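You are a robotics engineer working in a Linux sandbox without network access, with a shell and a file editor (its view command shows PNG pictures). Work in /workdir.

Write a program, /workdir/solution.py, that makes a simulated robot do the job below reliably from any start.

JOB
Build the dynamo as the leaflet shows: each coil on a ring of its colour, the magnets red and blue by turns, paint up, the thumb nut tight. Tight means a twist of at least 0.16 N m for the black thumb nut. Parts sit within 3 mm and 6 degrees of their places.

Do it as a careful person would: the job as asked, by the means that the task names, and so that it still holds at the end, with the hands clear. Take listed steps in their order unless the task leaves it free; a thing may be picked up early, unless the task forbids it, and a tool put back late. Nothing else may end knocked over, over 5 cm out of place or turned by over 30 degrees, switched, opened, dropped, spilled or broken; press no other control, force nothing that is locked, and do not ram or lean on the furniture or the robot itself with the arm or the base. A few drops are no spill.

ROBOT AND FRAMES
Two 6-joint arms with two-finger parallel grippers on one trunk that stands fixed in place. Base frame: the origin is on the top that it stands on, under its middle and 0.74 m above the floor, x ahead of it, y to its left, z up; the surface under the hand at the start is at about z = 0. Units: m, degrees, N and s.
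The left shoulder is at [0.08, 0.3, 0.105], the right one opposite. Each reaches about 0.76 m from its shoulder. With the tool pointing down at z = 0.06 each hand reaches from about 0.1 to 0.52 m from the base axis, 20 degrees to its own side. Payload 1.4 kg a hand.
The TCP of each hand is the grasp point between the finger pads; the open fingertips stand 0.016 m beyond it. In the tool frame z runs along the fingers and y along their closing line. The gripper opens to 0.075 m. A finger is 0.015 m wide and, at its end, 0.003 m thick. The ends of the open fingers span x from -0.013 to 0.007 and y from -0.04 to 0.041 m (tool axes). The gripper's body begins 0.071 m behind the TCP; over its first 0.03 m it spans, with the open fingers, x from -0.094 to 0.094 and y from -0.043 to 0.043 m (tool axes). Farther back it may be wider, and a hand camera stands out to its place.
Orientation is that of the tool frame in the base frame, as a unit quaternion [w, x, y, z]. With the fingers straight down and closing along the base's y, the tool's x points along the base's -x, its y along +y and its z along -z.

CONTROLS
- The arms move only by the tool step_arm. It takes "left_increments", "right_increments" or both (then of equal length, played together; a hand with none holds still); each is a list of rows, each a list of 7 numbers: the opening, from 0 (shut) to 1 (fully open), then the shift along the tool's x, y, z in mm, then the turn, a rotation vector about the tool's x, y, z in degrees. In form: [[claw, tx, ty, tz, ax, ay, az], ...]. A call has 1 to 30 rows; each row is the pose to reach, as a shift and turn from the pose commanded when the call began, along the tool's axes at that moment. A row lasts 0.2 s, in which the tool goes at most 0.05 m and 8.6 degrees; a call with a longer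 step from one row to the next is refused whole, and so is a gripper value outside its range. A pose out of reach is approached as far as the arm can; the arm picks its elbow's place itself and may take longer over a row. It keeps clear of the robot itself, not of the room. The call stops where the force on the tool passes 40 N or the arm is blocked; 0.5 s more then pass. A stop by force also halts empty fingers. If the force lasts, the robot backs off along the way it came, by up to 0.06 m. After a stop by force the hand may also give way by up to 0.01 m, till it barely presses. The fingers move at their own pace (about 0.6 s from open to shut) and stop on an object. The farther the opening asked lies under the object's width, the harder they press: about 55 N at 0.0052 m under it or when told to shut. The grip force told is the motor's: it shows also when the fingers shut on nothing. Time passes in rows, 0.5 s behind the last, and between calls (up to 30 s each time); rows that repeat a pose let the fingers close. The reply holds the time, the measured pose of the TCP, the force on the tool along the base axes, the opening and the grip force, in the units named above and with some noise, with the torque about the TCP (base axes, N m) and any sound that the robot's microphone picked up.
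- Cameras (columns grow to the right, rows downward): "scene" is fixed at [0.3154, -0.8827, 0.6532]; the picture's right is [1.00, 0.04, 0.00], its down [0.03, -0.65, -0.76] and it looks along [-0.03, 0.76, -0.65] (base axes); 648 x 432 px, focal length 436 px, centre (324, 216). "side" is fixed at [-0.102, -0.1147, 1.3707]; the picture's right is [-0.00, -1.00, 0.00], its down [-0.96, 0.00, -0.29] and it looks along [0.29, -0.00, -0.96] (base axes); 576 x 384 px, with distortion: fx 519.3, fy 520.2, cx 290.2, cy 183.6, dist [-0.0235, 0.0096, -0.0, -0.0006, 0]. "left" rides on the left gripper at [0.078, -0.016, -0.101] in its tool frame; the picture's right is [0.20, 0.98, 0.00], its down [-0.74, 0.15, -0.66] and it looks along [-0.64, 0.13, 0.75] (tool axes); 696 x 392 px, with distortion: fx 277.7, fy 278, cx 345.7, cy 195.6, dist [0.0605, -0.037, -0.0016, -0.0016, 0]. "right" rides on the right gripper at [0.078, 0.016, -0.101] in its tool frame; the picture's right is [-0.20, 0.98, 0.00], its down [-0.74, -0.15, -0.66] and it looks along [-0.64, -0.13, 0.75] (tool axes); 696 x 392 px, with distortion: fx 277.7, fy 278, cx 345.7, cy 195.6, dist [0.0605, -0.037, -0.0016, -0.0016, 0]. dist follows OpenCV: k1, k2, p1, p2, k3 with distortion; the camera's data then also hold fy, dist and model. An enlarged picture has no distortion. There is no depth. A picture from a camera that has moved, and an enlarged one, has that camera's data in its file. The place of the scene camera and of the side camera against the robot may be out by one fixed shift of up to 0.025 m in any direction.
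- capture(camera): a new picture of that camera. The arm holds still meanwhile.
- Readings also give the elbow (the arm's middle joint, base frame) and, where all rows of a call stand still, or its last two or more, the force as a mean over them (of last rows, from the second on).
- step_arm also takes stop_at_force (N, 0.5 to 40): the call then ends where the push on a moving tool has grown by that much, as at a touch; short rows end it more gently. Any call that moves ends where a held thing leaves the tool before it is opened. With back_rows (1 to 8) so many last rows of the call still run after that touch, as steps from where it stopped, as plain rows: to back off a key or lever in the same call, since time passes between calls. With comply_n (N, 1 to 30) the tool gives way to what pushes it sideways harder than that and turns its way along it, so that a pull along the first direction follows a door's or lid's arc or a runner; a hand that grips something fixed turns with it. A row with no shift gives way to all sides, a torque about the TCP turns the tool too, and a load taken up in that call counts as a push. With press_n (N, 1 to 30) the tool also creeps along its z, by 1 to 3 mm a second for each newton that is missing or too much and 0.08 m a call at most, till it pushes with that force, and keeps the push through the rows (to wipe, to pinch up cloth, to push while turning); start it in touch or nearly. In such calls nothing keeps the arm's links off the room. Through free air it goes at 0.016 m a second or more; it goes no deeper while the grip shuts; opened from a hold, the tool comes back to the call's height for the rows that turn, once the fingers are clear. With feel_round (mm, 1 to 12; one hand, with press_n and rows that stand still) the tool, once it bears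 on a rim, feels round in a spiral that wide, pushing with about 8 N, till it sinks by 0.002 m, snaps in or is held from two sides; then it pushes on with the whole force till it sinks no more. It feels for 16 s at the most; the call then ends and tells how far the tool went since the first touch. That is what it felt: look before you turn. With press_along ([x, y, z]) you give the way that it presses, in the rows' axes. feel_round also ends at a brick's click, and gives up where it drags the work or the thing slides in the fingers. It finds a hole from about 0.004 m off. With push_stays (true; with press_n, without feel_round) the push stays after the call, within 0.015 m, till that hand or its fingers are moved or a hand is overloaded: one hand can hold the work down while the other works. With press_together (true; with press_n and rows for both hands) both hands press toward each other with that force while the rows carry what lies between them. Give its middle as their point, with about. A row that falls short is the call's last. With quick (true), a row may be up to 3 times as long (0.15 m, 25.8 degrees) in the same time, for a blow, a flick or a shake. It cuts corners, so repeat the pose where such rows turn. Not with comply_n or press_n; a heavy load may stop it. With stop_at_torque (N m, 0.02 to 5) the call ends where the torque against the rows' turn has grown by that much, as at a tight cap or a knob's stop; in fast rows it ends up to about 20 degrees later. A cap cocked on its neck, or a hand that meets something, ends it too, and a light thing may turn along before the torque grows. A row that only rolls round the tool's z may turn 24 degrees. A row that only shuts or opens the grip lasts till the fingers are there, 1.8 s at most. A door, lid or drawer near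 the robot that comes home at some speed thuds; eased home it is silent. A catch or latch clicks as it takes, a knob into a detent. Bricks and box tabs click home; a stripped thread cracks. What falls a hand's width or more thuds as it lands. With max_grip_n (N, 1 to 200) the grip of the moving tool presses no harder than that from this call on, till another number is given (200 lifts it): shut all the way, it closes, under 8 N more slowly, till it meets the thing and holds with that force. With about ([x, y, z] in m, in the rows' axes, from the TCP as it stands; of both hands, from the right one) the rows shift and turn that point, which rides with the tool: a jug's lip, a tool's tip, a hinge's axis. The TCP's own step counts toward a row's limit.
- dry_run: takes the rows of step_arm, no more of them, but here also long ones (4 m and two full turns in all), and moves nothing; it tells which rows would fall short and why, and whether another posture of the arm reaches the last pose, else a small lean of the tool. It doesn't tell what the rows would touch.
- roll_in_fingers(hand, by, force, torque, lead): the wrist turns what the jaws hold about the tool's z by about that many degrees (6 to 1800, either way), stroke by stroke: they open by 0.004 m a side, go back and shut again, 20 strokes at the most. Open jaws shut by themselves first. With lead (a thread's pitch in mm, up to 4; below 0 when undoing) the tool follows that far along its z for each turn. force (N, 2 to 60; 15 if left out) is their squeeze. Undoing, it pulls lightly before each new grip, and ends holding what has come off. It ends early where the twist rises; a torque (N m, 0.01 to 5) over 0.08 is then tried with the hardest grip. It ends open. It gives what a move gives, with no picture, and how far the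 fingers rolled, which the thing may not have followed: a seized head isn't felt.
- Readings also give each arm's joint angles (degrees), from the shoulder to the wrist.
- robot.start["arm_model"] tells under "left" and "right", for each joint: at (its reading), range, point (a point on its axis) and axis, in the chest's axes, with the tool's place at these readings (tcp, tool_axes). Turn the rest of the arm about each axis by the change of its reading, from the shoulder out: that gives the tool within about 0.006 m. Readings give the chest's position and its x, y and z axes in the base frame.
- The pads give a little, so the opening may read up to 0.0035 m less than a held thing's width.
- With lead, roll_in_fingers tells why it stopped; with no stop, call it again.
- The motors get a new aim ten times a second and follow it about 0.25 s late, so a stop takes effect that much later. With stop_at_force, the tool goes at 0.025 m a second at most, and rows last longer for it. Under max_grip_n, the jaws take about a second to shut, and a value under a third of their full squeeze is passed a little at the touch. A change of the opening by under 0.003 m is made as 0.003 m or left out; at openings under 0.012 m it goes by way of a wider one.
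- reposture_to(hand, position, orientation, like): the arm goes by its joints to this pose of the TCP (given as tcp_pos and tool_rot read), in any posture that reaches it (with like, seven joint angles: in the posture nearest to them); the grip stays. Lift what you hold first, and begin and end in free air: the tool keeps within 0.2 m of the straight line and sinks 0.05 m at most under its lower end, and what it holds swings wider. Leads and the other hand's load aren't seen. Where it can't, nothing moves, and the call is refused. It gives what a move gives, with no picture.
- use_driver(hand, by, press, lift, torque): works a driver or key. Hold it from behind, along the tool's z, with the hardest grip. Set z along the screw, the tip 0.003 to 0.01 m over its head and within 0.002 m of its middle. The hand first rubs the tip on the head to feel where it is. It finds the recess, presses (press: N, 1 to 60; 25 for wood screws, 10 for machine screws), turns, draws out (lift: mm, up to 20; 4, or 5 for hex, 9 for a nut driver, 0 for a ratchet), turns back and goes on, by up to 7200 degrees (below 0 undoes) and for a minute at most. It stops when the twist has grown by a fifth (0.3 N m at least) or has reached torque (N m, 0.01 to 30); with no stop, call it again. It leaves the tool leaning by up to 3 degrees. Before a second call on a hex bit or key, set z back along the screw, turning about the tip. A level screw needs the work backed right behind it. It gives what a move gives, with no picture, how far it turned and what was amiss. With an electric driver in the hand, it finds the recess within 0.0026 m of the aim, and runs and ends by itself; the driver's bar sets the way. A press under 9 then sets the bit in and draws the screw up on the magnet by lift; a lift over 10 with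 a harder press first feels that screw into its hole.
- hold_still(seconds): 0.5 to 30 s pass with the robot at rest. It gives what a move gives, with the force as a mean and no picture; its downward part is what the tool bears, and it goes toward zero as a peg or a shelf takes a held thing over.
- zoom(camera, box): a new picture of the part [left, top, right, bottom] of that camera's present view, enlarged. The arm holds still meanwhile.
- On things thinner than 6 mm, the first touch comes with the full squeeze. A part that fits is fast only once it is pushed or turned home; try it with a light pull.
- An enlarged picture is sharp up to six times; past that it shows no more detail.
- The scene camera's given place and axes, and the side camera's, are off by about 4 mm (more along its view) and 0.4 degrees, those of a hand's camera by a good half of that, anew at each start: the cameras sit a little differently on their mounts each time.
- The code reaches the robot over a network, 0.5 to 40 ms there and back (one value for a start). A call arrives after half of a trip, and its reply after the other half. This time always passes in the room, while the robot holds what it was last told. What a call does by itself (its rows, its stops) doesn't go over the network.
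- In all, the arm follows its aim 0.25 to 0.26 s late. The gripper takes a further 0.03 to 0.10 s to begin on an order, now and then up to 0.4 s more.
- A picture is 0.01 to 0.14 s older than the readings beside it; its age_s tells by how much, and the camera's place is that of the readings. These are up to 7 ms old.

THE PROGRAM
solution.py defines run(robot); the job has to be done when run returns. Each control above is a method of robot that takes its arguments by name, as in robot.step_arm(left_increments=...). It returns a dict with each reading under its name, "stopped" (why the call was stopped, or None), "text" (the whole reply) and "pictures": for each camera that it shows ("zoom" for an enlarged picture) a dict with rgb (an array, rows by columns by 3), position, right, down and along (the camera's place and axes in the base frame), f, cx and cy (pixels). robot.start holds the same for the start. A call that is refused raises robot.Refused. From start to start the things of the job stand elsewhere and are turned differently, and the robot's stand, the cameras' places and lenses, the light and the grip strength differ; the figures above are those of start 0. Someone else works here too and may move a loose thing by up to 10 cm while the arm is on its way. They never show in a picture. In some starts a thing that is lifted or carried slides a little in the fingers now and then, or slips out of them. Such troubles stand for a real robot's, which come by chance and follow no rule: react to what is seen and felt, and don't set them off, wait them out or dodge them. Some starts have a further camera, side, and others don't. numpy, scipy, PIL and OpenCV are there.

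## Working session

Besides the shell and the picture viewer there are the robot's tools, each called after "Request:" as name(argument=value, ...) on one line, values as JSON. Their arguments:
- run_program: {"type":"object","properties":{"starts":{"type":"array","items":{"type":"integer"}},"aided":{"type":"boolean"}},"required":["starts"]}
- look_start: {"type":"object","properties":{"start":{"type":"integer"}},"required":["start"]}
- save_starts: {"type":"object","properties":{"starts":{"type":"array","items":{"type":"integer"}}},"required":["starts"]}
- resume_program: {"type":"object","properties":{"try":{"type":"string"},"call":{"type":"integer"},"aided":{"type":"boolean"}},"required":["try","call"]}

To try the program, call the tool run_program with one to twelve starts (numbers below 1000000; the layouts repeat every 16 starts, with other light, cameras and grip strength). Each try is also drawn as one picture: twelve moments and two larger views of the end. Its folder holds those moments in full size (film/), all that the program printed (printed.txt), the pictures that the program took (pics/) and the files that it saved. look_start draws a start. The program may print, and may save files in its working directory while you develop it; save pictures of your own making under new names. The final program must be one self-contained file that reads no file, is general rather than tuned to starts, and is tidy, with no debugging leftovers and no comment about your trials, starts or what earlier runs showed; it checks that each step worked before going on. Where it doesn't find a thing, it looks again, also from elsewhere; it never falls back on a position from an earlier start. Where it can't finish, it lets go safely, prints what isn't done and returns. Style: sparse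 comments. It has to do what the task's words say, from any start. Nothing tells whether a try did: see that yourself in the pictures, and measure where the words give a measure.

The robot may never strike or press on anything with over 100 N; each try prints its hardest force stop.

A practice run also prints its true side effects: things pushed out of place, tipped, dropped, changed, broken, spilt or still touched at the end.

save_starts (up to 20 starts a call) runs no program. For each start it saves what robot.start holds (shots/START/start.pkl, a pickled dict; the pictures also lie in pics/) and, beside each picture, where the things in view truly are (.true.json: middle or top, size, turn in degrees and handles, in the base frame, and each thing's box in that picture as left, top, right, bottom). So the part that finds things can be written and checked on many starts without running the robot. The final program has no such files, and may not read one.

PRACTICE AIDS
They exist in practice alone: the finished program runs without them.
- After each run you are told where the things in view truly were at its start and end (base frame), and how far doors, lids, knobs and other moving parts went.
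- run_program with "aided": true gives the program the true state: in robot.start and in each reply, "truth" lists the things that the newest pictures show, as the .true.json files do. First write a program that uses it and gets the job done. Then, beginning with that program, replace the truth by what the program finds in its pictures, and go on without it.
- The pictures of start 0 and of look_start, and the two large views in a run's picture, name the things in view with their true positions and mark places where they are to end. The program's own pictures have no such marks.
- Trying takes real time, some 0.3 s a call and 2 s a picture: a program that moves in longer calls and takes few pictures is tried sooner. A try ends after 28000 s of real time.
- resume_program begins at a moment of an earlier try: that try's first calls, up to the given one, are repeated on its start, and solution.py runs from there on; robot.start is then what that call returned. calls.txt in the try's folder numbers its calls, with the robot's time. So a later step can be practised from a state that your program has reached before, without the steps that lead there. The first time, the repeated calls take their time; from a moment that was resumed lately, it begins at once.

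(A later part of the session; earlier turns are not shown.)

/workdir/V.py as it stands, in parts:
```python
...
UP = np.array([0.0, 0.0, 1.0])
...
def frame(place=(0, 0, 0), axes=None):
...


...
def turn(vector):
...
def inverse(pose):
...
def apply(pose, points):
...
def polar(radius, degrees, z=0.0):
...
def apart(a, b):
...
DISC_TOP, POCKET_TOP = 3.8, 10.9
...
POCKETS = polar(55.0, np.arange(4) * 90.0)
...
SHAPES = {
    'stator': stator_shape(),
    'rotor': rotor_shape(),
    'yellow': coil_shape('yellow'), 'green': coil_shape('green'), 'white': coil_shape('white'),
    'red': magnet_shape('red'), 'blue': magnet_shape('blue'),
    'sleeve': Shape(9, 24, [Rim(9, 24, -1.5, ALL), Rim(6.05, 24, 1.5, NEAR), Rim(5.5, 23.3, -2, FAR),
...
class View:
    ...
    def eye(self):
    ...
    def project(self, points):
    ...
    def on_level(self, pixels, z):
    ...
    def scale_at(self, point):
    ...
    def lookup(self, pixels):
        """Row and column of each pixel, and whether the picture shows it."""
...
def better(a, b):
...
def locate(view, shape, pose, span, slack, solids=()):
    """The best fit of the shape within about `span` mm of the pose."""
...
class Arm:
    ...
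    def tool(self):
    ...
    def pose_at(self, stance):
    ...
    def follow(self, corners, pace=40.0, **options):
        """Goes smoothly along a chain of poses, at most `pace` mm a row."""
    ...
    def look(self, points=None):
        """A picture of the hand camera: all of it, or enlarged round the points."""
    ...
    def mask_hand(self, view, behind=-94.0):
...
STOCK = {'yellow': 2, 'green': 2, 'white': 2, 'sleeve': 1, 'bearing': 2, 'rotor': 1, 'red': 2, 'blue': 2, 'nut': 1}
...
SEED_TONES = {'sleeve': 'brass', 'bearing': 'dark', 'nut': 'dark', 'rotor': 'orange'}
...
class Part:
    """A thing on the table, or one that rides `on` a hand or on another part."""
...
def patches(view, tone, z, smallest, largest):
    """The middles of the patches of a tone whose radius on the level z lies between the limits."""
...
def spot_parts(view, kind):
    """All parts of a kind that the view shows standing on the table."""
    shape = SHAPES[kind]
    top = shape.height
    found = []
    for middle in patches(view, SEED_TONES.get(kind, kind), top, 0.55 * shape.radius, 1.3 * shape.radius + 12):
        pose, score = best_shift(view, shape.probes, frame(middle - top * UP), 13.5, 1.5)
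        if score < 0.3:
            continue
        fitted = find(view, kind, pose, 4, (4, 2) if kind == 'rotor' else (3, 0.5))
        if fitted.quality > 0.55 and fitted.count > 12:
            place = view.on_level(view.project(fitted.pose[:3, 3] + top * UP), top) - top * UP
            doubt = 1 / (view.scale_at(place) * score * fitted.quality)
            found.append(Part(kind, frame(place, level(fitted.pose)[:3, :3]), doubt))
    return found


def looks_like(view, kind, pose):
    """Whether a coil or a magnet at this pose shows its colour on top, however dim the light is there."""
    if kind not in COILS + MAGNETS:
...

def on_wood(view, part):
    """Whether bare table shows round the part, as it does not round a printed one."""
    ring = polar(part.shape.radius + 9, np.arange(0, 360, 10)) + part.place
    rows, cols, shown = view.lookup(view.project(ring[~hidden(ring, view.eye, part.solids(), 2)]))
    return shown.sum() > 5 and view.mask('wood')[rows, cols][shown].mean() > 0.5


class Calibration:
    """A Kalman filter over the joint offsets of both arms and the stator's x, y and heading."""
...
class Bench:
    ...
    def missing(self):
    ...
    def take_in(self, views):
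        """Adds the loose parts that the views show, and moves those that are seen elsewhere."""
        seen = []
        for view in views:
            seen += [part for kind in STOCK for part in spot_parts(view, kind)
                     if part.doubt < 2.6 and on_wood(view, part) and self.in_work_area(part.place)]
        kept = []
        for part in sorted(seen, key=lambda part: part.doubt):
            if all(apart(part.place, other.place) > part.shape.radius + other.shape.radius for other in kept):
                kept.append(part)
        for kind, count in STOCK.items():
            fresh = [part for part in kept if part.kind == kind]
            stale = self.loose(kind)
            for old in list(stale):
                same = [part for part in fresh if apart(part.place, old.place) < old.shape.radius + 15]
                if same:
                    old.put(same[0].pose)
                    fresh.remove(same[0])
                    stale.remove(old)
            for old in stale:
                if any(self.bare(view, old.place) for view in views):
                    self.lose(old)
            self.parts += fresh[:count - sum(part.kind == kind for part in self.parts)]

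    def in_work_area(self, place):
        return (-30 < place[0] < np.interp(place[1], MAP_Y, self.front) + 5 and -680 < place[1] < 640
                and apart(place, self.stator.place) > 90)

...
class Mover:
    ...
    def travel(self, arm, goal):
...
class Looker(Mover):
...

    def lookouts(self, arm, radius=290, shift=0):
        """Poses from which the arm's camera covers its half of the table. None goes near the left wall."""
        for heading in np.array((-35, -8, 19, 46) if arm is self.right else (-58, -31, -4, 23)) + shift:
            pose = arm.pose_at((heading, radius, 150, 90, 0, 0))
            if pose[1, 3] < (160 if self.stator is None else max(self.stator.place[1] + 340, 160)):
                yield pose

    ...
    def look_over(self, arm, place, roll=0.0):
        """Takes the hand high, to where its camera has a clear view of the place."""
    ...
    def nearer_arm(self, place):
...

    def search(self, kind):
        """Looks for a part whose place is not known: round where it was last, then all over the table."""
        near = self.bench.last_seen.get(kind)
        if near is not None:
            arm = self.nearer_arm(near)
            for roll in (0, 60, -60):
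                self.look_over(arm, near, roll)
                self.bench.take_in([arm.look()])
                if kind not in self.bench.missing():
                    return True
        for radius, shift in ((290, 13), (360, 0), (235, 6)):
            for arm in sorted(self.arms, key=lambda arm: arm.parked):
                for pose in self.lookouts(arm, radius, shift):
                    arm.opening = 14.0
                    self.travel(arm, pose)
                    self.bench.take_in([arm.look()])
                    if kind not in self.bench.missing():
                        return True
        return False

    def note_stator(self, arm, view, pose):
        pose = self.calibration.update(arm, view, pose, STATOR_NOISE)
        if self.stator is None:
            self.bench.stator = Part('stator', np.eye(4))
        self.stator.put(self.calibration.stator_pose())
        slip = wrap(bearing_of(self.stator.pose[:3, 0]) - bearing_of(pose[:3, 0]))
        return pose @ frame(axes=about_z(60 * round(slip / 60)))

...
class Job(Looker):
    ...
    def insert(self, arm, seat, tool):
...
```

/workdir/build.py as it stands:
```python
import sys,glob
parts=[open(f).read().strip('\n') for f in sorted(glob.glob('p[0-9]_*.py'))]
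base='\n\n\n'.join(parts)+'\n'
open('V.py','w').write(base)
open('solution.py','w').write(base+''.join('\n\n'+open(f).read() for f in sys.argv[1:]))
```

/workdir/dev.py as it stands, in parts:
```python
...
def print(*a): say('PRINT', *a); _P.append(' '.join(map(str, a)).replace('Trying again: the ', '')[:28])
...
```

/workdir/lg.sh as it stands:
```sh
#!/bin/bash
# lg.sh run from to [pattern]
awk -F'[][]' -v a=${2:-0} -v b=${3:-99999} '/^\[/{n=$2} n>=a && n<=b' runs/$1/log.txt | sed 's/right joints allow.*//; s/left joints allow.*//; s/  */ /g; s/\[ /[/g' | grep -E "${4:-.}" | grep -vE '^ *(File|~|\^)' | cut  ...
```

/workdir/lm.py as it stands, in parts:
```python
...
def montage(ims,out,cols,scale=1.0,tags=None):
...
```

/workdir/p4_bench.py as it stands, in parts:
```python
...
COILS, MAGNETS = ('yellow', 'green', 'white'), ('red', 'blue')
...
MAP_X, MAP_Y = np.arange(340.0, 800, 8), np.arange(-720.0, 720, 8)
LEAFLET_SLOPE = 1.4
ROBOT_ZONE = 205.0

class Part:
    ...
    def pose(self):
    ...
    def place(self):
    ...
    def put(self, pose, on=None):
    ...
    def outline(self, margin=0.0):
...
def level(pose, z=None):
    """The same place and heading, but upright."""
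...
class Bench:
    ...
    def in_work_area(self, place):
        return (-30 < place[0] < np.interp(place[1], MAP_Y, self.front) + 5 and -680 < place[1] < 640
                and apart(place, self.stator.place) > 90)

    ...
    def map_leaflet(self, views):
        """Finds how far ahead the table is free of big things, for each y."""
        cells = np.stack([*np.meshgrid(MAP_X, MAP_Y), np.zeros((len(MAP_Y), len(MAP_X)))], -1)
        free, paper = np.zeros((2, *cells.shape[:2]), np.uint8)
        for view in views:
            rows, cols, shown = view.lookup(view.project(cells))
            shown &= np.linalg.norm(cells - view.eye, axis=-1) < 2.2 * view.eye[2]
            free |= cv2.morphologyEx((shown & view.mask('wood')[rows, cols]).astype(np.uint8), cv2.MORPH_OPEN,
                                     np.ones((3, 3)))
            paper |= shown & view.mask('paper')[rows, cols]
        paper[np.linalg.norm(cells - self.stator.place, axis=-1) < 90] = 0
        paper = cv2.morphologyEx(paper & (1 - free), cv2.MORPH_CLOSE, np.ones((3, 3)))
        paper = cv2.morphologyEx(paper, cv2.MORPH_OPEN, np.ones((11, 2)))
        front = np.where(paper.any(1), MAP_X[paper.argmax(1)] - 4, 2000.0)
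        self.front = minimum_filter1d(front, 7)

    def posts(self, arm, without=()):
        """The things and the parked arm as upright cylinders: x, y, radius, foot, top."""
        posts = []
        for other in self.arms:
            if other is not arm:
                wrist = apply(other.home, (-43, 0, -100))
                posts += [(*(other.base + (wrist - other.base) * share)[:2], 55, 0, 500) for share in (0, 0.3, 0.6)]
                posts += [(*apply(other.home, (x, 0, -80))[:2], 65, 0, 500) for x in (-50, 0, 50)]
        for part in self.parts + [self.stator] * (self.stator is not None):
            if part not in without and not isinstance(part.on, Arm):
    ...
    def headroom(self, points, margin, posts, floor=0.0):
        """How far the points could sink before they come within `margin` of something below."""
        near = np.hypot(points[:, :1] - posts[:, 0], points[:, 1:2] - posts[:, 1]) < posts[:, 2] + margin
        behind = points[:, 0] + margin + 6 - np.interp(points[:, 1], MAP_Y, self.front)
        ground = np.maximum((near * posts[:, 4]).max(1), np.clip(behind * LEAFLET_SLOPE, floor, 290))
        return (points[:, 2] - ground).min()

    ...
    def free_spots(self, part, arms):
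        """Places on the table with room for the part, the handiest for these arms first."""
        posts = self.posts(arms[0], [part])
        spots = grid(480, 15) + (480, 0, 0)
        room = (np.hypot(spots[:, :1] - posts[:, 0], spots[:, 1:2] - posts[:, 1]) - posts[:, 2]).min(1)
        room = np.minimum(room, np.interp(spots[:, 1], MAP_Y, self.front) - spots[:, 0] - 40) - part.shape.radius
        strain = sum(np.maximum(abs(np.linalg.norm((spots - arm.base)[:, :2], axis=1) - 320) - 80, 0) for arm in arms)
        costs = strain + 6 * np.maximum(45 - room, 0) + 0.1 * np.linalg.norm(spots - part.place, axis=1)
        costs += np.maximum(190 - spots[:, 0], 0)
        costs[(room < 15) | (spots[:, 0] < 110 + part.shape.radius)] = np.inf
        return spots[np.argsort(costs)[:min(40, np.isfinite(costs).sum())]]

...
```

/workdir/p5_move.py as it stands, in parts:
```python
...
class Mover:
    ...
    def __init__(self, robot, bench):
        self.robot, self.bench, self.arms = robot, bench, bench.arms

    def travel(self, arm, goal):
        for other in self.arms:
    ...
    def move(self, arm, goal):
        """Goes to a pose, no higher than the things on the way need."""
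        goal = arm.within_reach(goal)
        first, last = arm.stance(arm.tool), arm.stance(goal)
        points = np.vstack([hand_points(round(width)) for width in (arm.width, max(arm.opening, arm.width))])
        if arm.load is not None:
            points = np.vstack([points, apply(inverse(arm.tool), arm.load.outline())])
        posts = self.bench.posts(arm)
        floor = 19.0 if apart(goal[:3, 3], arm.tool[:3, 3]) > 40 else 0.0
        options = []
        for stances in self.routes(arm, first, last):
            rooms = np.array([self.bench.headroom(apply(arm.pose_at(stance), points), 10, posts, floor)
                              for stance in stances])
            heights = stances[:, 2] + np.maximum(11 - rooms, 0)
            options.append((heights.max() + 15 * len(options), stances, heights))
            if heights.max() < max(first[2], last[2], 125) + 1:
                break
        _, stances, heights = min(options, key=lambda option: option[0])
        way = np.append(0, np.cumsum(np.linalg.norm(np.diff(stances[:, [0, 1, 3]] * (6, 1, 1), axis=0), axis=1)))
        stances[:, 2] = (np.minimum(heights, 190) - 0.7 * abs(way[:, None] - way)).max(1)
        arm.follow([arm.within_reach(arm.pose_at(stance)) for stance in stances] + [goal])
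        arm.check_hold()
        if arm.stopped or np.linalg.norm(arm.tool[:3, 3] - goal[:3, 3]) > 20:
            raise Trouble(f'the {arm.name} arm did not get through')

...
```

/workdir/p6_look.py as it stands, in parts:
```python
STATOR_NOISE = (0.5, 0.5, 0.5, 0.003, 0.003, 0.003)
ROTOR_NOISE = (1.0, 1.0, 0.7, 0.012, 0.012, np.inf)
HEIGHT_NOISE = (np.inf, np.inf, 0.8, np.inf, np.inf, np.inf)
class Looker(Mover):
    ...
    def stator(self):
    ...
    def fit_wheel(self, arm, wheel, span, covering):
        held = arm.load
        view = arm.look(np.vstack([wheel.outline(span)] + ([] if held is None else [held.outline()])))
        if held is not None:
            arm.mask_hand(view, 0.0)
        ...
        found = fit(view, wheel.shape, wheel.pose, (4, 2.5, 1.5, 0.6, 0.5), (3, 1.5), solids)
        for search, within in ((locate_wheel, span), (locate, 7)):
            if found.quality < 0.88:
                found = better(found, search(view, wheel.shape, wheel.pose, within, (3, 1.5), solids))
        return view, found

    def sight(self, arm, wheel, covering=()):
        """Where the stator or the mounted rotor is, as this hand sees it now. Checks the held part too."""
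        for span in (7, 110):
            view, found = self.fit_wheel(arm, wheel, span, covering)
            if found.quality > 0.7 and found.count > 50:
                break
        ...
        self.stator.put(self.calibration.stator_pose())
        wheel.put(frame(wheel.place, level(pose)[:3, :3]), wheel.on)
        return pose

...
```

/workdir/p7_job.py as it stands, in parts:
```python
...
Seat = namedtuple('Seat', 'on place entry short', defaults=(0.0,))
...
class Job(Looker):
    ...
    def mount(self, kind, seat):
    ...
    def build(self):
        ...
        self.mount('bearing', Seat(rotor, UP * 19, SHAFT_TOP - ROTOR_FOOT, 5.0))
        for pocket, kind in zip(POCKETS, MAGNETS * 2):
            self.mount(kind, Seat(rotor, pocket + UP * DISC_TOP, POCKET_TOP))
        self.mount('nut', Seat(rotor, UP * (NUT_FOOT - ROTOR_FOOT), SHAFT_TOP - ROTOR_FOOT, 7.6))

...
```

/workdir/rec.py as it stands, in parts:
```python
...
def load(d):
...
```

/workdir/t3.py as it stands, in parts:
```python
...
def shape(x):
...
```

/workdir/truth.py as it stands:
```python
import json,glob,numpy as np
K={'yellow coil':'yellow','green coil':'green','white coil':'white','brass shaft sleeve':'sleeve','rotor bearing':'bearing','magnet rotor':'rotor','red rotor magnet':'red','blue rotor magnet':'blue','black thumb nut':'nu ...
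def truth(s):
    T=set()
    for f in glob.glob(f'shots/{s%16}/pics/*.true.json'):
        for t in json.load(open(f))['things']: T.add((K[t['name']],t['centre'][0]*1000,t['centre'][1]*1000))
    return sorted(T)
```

```bash
cd /workdir && grep -h "<< sight rotor" runs/013*/log.txt | python3 -c "
import sys,re,numpy as np
R=[]
for l in sys.stdin:
    t=re.search(r'tilt \[\s*(\S+)\s+(\S+?)\s*\]',l); q=re.search(r' q (\S+) n (\d+)',l)
    R.append((np.hypot(float(t[1]),float(t[2])),float(q[1]),int(q[2])))
R=np.array(R); print(len(R)); 
for i,n in enumerate(('tilt','q','n')): print(n,np.percentile(R[:,i],[0,1,5,25,50,75,95,99,100]).round(2))
for lo,hi in((0,1),(1,2),(2,5)): m=(R[:,0]>=lo)&(R[:,0]<hi); print(lo,hi,m.sum(),np.percentile(R[m,1],[0,5,50]))
"; for d in runs/013*; do echo -n "$d "; W=400 ./lg.sh ${d#runs/} 25 35 '^ ?[a-z]+@|<< survey' | sed -E 's/.*(yellow|green|white|sleeve|bearing|rotor|red|blue|nut)@\[[^]]*\] ([0-9.]+)( missing \[[^]]*\])?.*/\1:\2\3/' | awk -F: '{split($2,a," "); if (a[1]>1.35 || $2 ~ /missing \[.+\]/) printf "%s ", $0}'; echo; done; cat fake.py
```

```text
368
tilt [0.01 0.03 0.06 0.15 0.31 0.99 2.96 3.35 3.77]
q [0.71 0.75 0.84 0.91 0.94 0.97 0.99 0.99 0.99]
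n [168.   221.34 344.35 422.   450.   531.25 630.9  709.31 731.  ]
0 1 276 [0.8  0.84 0.94]
1 2 22 [0.71 0.73 0.95]
2 5 70 [0.74  0.789 0.94 ]
runs/013_start1 
runs/013_start19 
runs/013_start2 nut:0.9 missing ['yellow'] 
runs/013_start27 green:1.4 
runs/013_start28 
runs/013_start29 rotor:1.4 nut:1.1 missing ['yellow'] 
runs/013_start30 blue:1.4 nut:0.9 missing ['yellow'] 
runs/013_start4 bearing:1.4 nut:0.8 missing ['bearing'] 
runs/013_start5 yellow:1.5 
runs/013_start7 
runs/013_start8 
runs/013_start9 bearing:1.5 nut:0.9 missing ['blue'] 
# kinematic stand-in (no pictures) to catch coding errors in planning
from V import *
import V,pickle,sys,time
from truth import truth
np.set_printoptions(precision=1,suppress=True,linewidth=200)
class Fake:
    def __init__(s,n): s.start=pickle.load(open(f'shots/{n}/start.pkl','rb')); s.r=dict(s.start); s.rows=0
    def step_arm(s,**k):
        h='left' if 'left_increments' in k else 'right'; rows=np.array(k[h+'_increments']); assert len(rows)<=30
        w,x,y,z=s.r[h+'_tool_rot']; T=frame(np.array(s.r[h+'_tcp_pos'])*1000,Rotation.from_quat([x,y,z,w]).as_matrix()); prev=np.eye(4)
        for r in rows:
            P=frame(r[1:4],turn(np.radians(r[4:]))); D=inverse(prev)@P; prev=P
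            assert np.linalg.norm(D[:3,3])<50 and np.degrees(np.linalg.norm(turn_of(D)))<8.6 and 0<=r[0]<=1
        T=T@P; q=Rotation.from_matrix(T[:3,:3]).as_quat(); s.r=dict(s.r); s.rows+=len(rows)+2.5
        s.r[h+'_tcp_pos']=T[:3,3]/1000; s.r[h+'_tool_rot']=[q[3],*q[:3]]; s.r[h+'_grip_width']=max(r[0]*.075,s.held); s.n+='stop_at_torque' in k; s.r['stopped']='torque' if 'stop_at_torque' in k and s.n>13 else None; return s.r
    held=n=0
    class Refused(Exception): pass
    def dry_run(s,**k): return {'text':''}
    def roll_in_fingers(s,**k): return s.r
STAT={2:(253,40),8:(303,-10),9:(253,-110),13:(303,-10)}
for n in map(int,sys.argv[1:]):
    R=Fake(n); J=Job(R); T=truth(n); t0=time.time()
    if n==1: T.append(('white',286,-57))
    S=[t[1:] for t in T if t[0]=='stator'] or [STAT[n]]
    J.bench.stator=Part('stator',frame((*S[0],0))); J.bench.parts=[Part(k,frame((x,y,0))) for k,x,y in T if k in STOCK]
    L=[t for t in T if t[0]=='leaflet']; J.bench.front[abs(MAP_Y-(L[0][2] if L else S[0][1]))<235]=L[0][1]-90 if L else S[0][0]+225
    J.survey=lambda:None; J.ring_votes=np.eye(3)[[1,2,0,1,2,0]]; J.right.tips_found=J.left.tips_found=True
    def cl(a,p): R.held=HOLDS[p.kind].width/1000; return True
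    J.close_look=cl; J.look_in_hand=lambda a:None; J.sight=lambda a,p,*r:p.pose; J.see_in_seat=lambda *a:np.eye(4)
    out=[]; pk=J.pick
    def pick(a,p,lean,roll): out.append(f'{p.kind[:3]}:{a.name[0]}{lean}'); pk(a,p,lean,roll)
    J.pick=pick
    try: J.build(); J.clear_hands()
    except (GiveUp,Trouble) as e: out.append(repr(e))
    print(n,S[0],f'{time.time()-t0:.0f}s sim {R.rows*.2:.0f}s',' '.join(out))
```

```bash
cd /workdir && python3 - <<'E'
import re
def sub(f,a,b,n=1):
    s=open(f).read(); assert s.count(a)>=1,(f,a); assert n!=1 or s.count(a)==1,(f,a,s.count(a)); open(f,'w').write(s.replace(a,b))
# leaflet
sub('p4_bench.py','LEAFLET_SLOPE = 1.4\n','LEAFLET_WIDTH, LEAFLET_DEPTH, LEAFLET_SLOPE = 420.0, 190.0, 1.4\n')
sub('p4_bench.py','''        """Finds how far ahead the table is free of big things, for each y."""''','''        """Finds for each y how far ahead the table is free: up to a leaflet, or to the wall behind it."""''')
sub('p4_bench.py','''        paper = cv2.morphologyEx(paper & (1 - free), cv2.MORPH_CLOSE, np.ones((3, 3)))
        paper = cv2.morphologyEx(paper, cv2.MORPH_OPEN, np.ones((11, 2)))
        front = np.where(paper.any(1), MAP_X[paper.argmax(1)] - 4, 2000.0)
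        self.front = minimum_filter1d(front, 7)
''','''        paper = cv2.morphologyEx(paper & (1 - free), cv2.MORPH_CLOSE, np.ones((3, 3)))
        sheets = cv2.morphologyEx(paper, cv2.MORPH_OPEN, np.ones((11, 2)))
        front = np.where(sheets.any(1), MAP_X[sheets.argmax(1)] - 4, 2000.0)
        # Print and shadows hide some of the leaflet, so its whole width is laid where it fits best.
        fits = cv2.boxFilter(paper - 2.0 * free, -1, (12, round(LEAFLET_WIDTH / 8)), anchor=(0, -1),
                             borderType=cv2.BORDER_CONSTANT)
        best = fits.max(0)
        peaks = np.flatnonzero((best > max(0.5 * best.max(), 0.2)) & (best >= np.append(best[1:], 0) - 0.01))
        if len(peaks):
            edge, middles = MAP_X[peaks[0]] - 4, MAP_Y[fits[:, peaks[0]] > best[peaks[0]] - 0.03]
            beside = abs(MAP_Y - np.clip(MAP_Y, middles[0], middles[-1])) > LEAFLET_WIDTH / 2
            front = np.minimum(front, edge + LEAFLET_DEPTH * beside)
        self.front = minimum_filter1d(front, 7)
''')
E
python3 build.py && OMP_NUM_THREADS=1 python3 t13.py
```

```text
012_start0 [ 306. -112.    0.] []
012_start10 [294.  -9.   0.] []
012_start12 [ 303. -113.    0.] ([0.603, -0.089, 0.133], -89.0)
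012_start15 [304.  -9.   0.] ([0.616, -0.04, 0.133], -92.0)
012_start6 [301. -11.   0.] ([0.619, 0.035, 0.133], -89.0)
012_start7 [263. -51.   0.] ([0.562, -0.026, 0.133], -89.0)
013_start1 [ 302. -212.    0.] ([0.619, -0.154, 0.133], -91.0)
013_start19 [ 308. -103.    0.] ([0.61, -0.111, 0.133], -92.0)
013_start2 [262.  41.   0.] ([0.566, 0.132, 0.133], -90.0)
013_start27 [ 322. -110.    0.] ([0.605, -0.09, 0.133], -89.0)
013_start28 [ 302. -112.    0.] ([0.606, -0.089, 0.133], -89.0)
013_start29 [309.  -5.   0.] ([0.609, 0.061, 0.133], -88.0)
013_start30 [301. -12.   0.] []
013_start4 [317.  80.   0.] []
013_start5 [290.  93.   0.] ([0.543, 0.162, 0.14], -117.0)
013_start7 [260. -49.   0.] ([0.562, -0.026, 0.133], -89.0)
013_start8 [303. -13.   0.] ([0.605, -0.077, 0.133], -90.0)
013_start9 [ 237. -111.    0.] ([0.57, -0.114, 0.133], -89.0)
```

View /workdir/v/a.png

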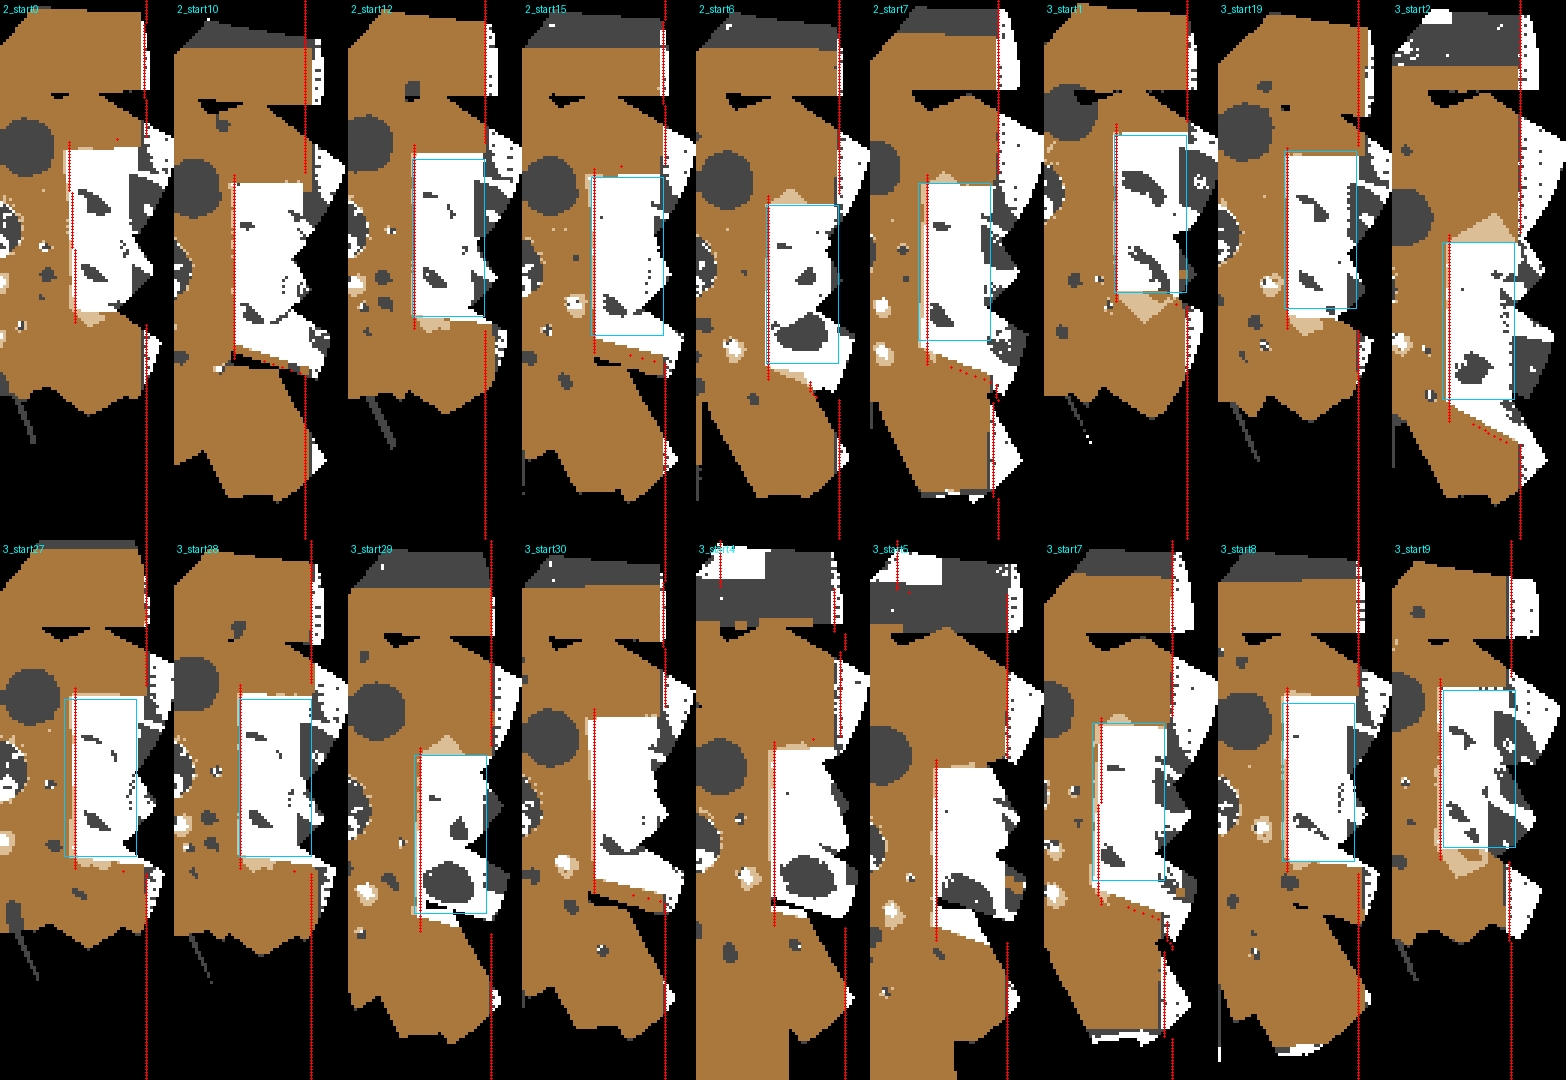

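```bash
cd /workdir && python3 - <<'E'
def sub(f,a,b,n=1):
    s=open(f).read(); assert s.count(a)>=1,(f,a); assert n!=1 or s.count(a)==1,(f,a,s.count(a)); open(f,'w').write(s.replace(a,b))
sub('p4_bench.py','''        front = np.where(sheets.any(1), MAP_X[sheets.argmax(1)] - 4, 2000.0)''','''        self.front = np.where(sheets.any(1), MAP_X[sheets.argmax(1)] - 4, 2000.0)''')
sub('p4_bench.py','''            front = np.minimum(front, edge + LEAFLET_DEPTH * beside)
        self.front = minimum_filter1d(front, 7)
''','''            self.front = np.minimum(self.front, edge + LEAFLET_DEPTH * beside)

    def behind_front(self, points, margin):
        front = minimum_filter1d(self.front, 1 + 2 * round(margin / 8))
        return points[..., 0] + margin - np.interp(points[..., 1], MAP_Y, front)
''')
sub('p4_bench.py','''        behind = points[:, 0] + margin + 6 - np.interp(points[:, 1], MAP_Y, self.front)
''','''        behind = self.behind_front(points, 2 * margin + 8)
''')
sub('p4_bench.py','''        room = np.minimum(room, np.interp(spots[:, 1], MAP_Y, self.front) - spots[:, 0] - 40) - part.shape.radius''','''        room = np.minimum(room, -self.behind_front(spots, 40)) - part.shape.radius''')
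sub('p4_bench.py','''        return (-30 < place[0] < np.interp(place[1], MAP_Y, self.front) + 5 and -680 < place[1] < 640
                and apart(place, self.stator.place) > 90)''','''        return (place[0] > -30 and -680 < place[1] < 640 and apart(place, self.stator.place) > 90
                and min(self.behind_front(place + (0, y, 0), 0) for y in (-25, 0, 25)) < 10)''')
# load interior
sub('p5_move.py','''            points = np.vstack([points, apply(inverse(arm.tool), arm.load.outline())])''','''            rings = [arm.load.outline(-inset) for inset in range(0, int(arm.load.shape.radius), 14)]
            points = np.vstack([points, apply(inverse(arm.tool), np.vstack(rings))])''')
sub('p5_move.py','''        if arm.stopped or np.linalg.norm(arm.tool[:3, 3] - goal[:3, 3]) > 20:
            raise Trouble''','''        miss = arm.tool[:3, 3] - goal[:3, 3]
        if arm.stopped or np.linalg.norm(miss) > 20:
            if not arm.stopped:
                arm.follow([frame(miss) @ arm.tool], 20.0)
            self.caution += 8
            raise Trouble''')
sub('p5_move.py','''        self.robot, self.bench, self.arms = robot, bench, bench.arms
''','''        self.robot, self.bench, self.arms = robot, bench, bench.arms
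        self.caution = 0.0
''')
sub('p5_move.py','''            rooms = np.array([self.bench.headroom(apply(arm.pose_at(stance), points), 10, posts, floor)
                              for stance in stances])
            heights = stances[:, 2] + np.maximum(11 - rooms, 0)''','''            rooms = np.array([self.bench.headroom(apply(arm.pose_at(stance), points), 10, posts, floor)
                              for stance in stances])
            heights = stances[:, 2] + np.maximum(11 + min(self.caution, 24) - rooms, 0)''')
# rotor
sub('p6_look.py','ROTOR_NOISE = (1.0, 1.0, 0.7, 0.012, 0.012, np.inf)','ROTOR_NOISE = (1.0, 1.0, 0.7, 0.025, 0.025, np.inf)')
sub('p6_look.py','''        for search, within in ((locate_wheel, span), (locate, 7)):
            if found.quality < 0.88:
                found = better(found, search(view, wheel.shape, wheel.pose, within, (3, 1.5), solids))
        return view, found
''','''        for search, within in ((locate_wheel, span), (locate, 7)):
            if found.quality < 0.88:
                found = better(found, search(view, wheel.shape, wheel.pose, within, (3, 1.5), solids))
        # The rotor has play on the shaft and tips toward its heavier side.
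        for axis in polar(np.radians(2.5), np.arange(0, 360, 60)):
            if found.quality < 0.8 and wheel is not self.stator:
                tipped = frame(wheel.place, turn(axis) @ level(wheel.pose)[:3, :3])
                found = better(found, locate(view, wheel.shape, tipped, 4, (3, 1.5), solids))
        return view, found
''')
sub('p6_look.py','''        wheel.put(frame(wheel.place, level(pose)[:3, :3]), wheel.on)''','''        wheel.put(frame(wheel.place, pose[:3, :3]), wheel.on)''')
sub('p7_job.py','''        for pocket, kind in zip(POCKETS, MAGNETS * 2):
            self.mount(kind, Seat(rotor, pocket + UP * DISC_TOP, POCKET_TOP))''','''        # Opposite pockets in turn, to keep the rotor in balance.
        for index in (0, 2, 1, 3):
            self.mount(MAGNETS[index % 2], Seat(rotor, POCKETS[index] + UP * DISC_TOP, POCKET_TOP))''')
E
grep -n "rotor\|on.pose" p6_look.py p7_job.py
```

```text
p6_look.py:121:        # The rotor has play on the shaft and tips toward its heavier side.
p6_look.py:129:        """Where the stator or the mounted rotor is, as this hand sees it now. Checks the held part too."""
p6_look.py:147:        """The seat as this hand sees it. The rotor hides its own seat, so that one is reckoned."""
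p6_look.py:148:        pose = seat.on.pose @ frame(seat.place)
p6_look.py:149:        if kind == 'rotor':
p6_look.py:165:        if part.kind != 'rotor':
p7_job.py:52:                there, place = self.best_grasp(arm, apply(seat.on.pose, seat.place), part, lean,
p7_job.py:113:        if kind == 'rotor':
p7_job.py:143:        over = raised(seat.on.pose @ frame(seat.place), seat.entry - seat.place[2] + HOVER + 4)
p7_job.py:170:        if height() > seat.short + 2 and (feel or part.kind == 'rotor'):
p7_job.py:174:        if height() < max(seat.short + 2, entry - 7) and (part.kind != 'rotor' or height() < 3):
p7_job.py:182:        sample = Part(kind, seat.on.pose @ frame(seat.place))
p7_job.py:202:        centre = apply(seat.on.pose, seat.place) + lift
p7_job.py:230:        play = 2 if kind == 'rotor' else 1
p7_job.py:236:                return seat.on.pose @ frame(seat.place, level(pose)[:3, :3])
p7_job.py:274:                    if kind == 'rotor':
p7_job.py:292:        rotor = self.mount('rotor', Seat(self.stator, UP * ROTOR_FOOT, SHAFT_TOP))
p7_job.py:293:        self.mount('bearing', Seat(rotor, UP * 19, SHAFT_TOP - ROTOR_FOOT, 5.0))
p7_job.py:294:        # Opposite pockets in turn, to keep the rotor in balance.
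p7_job.py:296:            self.mount(MAGNETS[index % 2], Seat(rotor, POCKETS[index] + UP * DISC_TOP, POCKET_TOP))
p7_job.py:297:        self.mount('nut', Seat(rotor, UP * (NUT_FOOT - ROTOR_FOOT), SHAFT_TOP - ROTOR_FOOT, 7.6))
```

```bash
cd /workdir && python3 - <<'E'
def sub(f,a,b,n=1):
    s=open(f).read(); assert s.count(a)>=1,(f,a); assert n!=1 or s.count(a)==1,(f,a,s.count(a)); open(f,'w').write(s.replace(a,b))
sub('p4_bench.py','''        if fitted.quality > 0.55 and fitted.count > 12:
            place = view.on_level(view.project(fitted.pose[:3, 3] + top * UP), top) - top * UP
            doubt = 1 / (view.scale_at(place) * score * fitted.quality)
            found.append(Part(kind, frame(place, level(fitted.pose)[:3, :3]), doubt))
    return found
''','''        place = view.on_level(view.project(fitted.pose[:3, 3] + top * UP), top) - top * UP
        scale = view.scale_at(place)
        if fitted.quality > (0.55 if scale < 2 else 0.72) and fitted.count > 12:
            part = Part(kind, frame(place, level(fitted.pose)[:3, :3]), 1 / (scale * score * fitted.quality))
            if part.doubt < 1.7 and view.lookup(view.project(part.outline()))[2].mean() > 0.7 and on_wood(view, part):
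                found.append(part)
    return found
''')
sub('p4_bench.py','''        seen = []
        for view in views:
            seen += [part for kind in STOCK for part in spot_parts(view, kind)
                     if part.doubt < 2.6 and on_wood(view, part) and self.in_work_area(part.place)]
''','''        seen = [part for view in views for kind in STOCK for part in spot_parts(view, kind)
                if self.in_work_area(part.place)]
''')
sub('p4_bench.py','''    def in_work_area(self, place):''','''    def strangers(self, view, kind):
        """Places on the table where the view shows the kind's tone, but no part is known."""
        shape = SHAPES[kind]
        places = []
        for place in patches(view, SEED_TONES.get(kind, kind), shape.height, 0.4 * shape.radius, 1.3 * shape.radius + 15):
            known = [(part.place, part.shape.radius + 12) for part in self.parts] + [(each, 30) for each in places]
            if (self.in_work_area(place) and all(apart(place, other) > size for other, size in known)
                    and on_wood(view, Part(kind, frame(place * (1, 1, 0))), 0.3)):
                places.append(place)
        return sorted(places, key=lambda place: apart(place, view.eye))[:4]

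    def in_work_area(self, place):''')
sub('p4_bench.py','def on_wood(view, part):','def on_wood(view, part, share=0.5):')
sub('p4_bench.py',"[shown].mean() > 0.5\n\n\nclass Cal","[shown].mean() > share\n\n\nclass Cal")
sub('p6_look.py','''    def lookouts(self, arm, radius=290, shift=0):''','''    def lookouts(self, arm, radius=290, shift=0, roll=90):''')
sub('p6_look.py','''arm.pose_at((heading, radius, 150, 90, 0, 0))''','''arm.pose_at((heading, radius, 150, roll, 0, 0))''')
s=open('p6_look.py').read()
a=s.index('    def search(self, kind):'); b=s.index('    def note_stator(')
s=s[:a]+'''    def glance(self, arm, kind):
        """Looks round, and closer at what may be a part of this kind; gives the view and those places."""
        view = arm.look()
        places = self.bench.strangers(view, kind)
        rim = polar(SHAPES[kind].radius + 25, np.arange(0, 360, 45))
        self.bench.take_in([view] + [arm.look(rim + place) for place in places])
        return view, places

    def search(self, kind):
        """Looks for a part whose place is not known: round where it was last, then all over the table."""
        near = self.bench.last_seen.get(kind)
        if near is not None:
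            arm = self.nearer_arm(near)
            for roll in (0, 60, -60):
                self.look_over(arm, near, roll)
                self.glance(arm, kind)
                if kind not in self.bench.missing():
                    return True
        for radius, shift, roll in ((290, 13, -90), (290, 6, 90), (360, 0, -90), (360, 13, 90)):
            for arm in sorted(self.arms, key=lambda arm: arm.parked):
                for pose in self.lookouts(arm, radius, shift, roll):
                    arm.opening = 14.0
                    self.travel(arm, pose)
                    self.glance(arm, kind)
                    if kind not in self.bench.missing():
                        return True
        return False

'''+s[b:]
open('p6_look.py','w').write(s)
E
python3 build.py; cat > t14.py <<'E'
# coverage of lookouts
from V import *; import pickle; from lm import montage
class R: start=pickle.load(open('shots/0/start.pkl','rb'))
ims=[];tags=[]
X,Y=np.meshgrid(np.arange(0,700,8.),np.arange(-700,700,8.),indexing='ij'); C=np.stack([X,Y,0*X],-1)
for sy in (-210,90):
  J=Job(R); J.bench.stator=Part('stator',frame((300,sy,0))); tot=np.zeros(X.shape)
  for radius,shift,roll in ((290,0,90),(290,13,-90),(290,6,90),(360,0,-90),(360,13,90)):
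    best=np.zeros(X.shape); P=[]
    for arm in J.arms:
        for pose in J.lookouts(arm,radius,shift,roll):
            v=arm.wide; v.pose=pose@arm.mount; v.width=14; arm.mask_hand(v); P.append(pose[:2,3])
            ok=np.ones(X.shape,bool)
            for d in polar(18,np.arange(0,360,90),9): ok&=v.lookup(v.project(C+d))[2]
            ok&=np.linalg.norm((C-v.eye)[...,:2],axis=-1)<2*(v.eye[2]-10)
            best=np.maximum(best,ok*v.focal[0]/np.maximum((C-v.eye)@v.pose[:3,2],1))
    if radius!=290 or shift: tot=np.maximum(tot,best)
    im=cv2.applyColorMap(np.clip(best*170,0,255).astype(np.uint8),cv2.COLORMAP_VIRIDIS)[...,::-1]; im[best==0]=0
    im[tot==0]=im[tot==0]//2+np.array([90,0,0],np.uint8)*(shift!=0 or radius!=290)
    im=cv2.resize(im,None,fx=2,fy=2,interpolation=0)
    for x,y in P+[(60,300),(60,-300),(0,0)]: cv2.circle(im,(int((y+700)/4),int(x/4)),3,(255,255,255),-1)
    cv2.line(im,(int((sy+580+700)/4),0),(int((sy+580+700)/4),200),(255,255,255))
    ims.append(im[::-1,::-1].copy()); tags.append(f'{radius} {shift} {roll}')
montage(ims,'v/a.png',5,1,tags)
E
python3 t14.py
```

```text
(no output)
```

View /workdir/v/a.png

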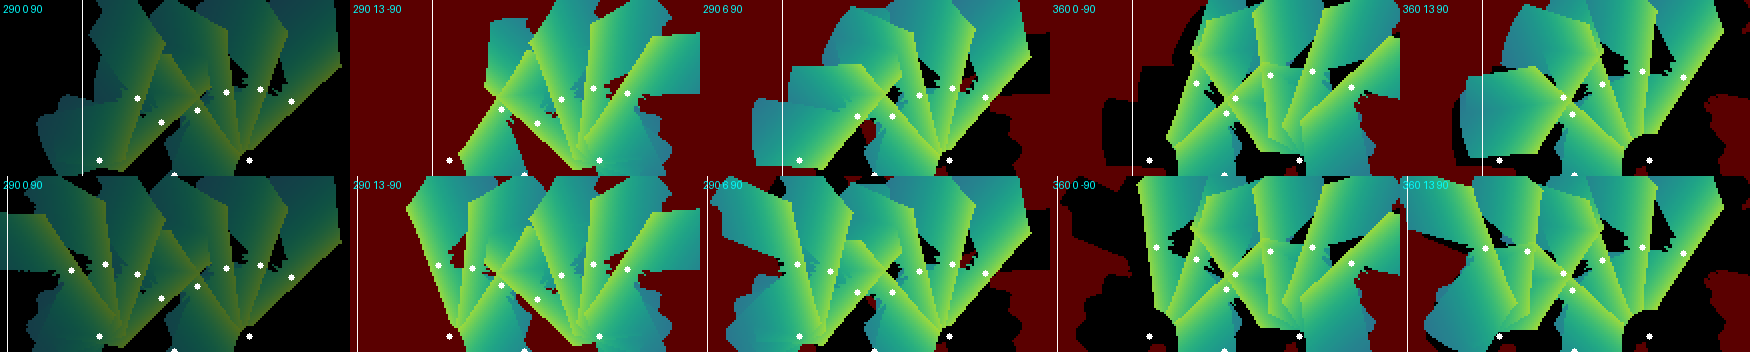

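```bash
cd /workdir && sed -i 's/((290, 13, -90), (290, 6, 90), (360, 0, -90), (360, 13, 90))/((290, -14, -90), (290, 0, 90), (360, -22, -90), (360, -8, 90), (240, 8, 90))/' p6_look.py && sed -i 's/((290,0,90),(290,13,-90),(290,6,90),(360,0,-90),(360,13,90))/((290,-14,-90),(290,0,90),(360,-22,-90),(360,-8,90),(240,8,90))/; s/if radius!=290 or shift: tot/tot/; s/\*(shift!=0 or radius!=290)//' t14.py && python3 build.py && python3 t14.py; cat truth.py; python3 - <<'E'
import sys; sys.path.insert(0,'/workdir')
from truth import truth
import numpy as np
for n in range(16):
    T=truth(n); S=[t for t in T if t[0]=='stator']; P=np.array([t[1:] for t in T if t[0] not in('stator','leaflet')])
    print(n,S and S[0][1:],len(P),'x',P[:,0].min(),P[:,0].max(),'y',P[:,1].min(),P[:,1].max(), [t[1:] for t in T if t[0]=='leaflet'])
E
```

```text
import json,glob,numpy as np
K={'yellow coil':'yellow','green coil':'green','white coil':'white','brass shaft sleeve':'sleeve','rotor bearing':'bearing','magnet rotor':'rotor','red rotor magnet':'red','blue rotor magnet':'blue','black thumb nut':'nut','stator plate':'stator','dynamo leaflet':'leaflet'}
def truth(s):
    T=set()
    for f in glob.glob(f'shots/{s%16}/pics/*.true.json'):
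        for t in json.load(open(f))['things']: T.add((K[t['name']],t['centre'][0]*1000,t['centre'][1]*1000))
    return sorted(T)
0 (303.0, -110.0) 15 x 138.0 455.0 y -540.0 281.0 []
1 (303.0, -210.0) 14 x 76.0 503.0 y -517.0 158.0 [(619.0, -154.0)]
2 [] 15 x 39.0 428.0 y -319.0 395.0 [(566.0, 132.0)]
3 (303.0, -110.0) 15 x 61.0 466.0 y -500.0 206.0 []
4 (303.0, 90.0) 15 x 134.0 580.0 y -351.0 397.0 []
5 (303.0, 90.0) 15 x 101.0 526.0 y -260.0 476.0 []
6 (303.0, -10.0) 15 x 121.0 497.0 y -359.0 342.0 []
7 (253.0, -60.0) 15 x 65.0 421.0 y -408.0 344.0 []
8 [] 15 x 51.0 508.0 y -412.0 377.0 [(605.0, -77.0)]
9 [] 15 x 54.0 418.0 y -525.0 249.0 [(570.0, -114.0)]
10 (303.0, -10.0) 15 x 49.0 469.0 y -387.0 413.0 []
11 (303.0, -110.0) 15 x 121.0 519.0 y -469.0 245.0 []
12 (303.0, -110.0) 15 x 142.0 508.0 y -483.0 187.0 []
13 [] 15 x 150.0 471.0 y -414.0 400.0 [(609.0, 61.0)]
14 (303.0, -10.0) 15 x 47.0 549.0 y -403.0 381.0 []
15 (303.0, -10.0) 15 x 109.0 475.0 y -480.0 285.0 []
```

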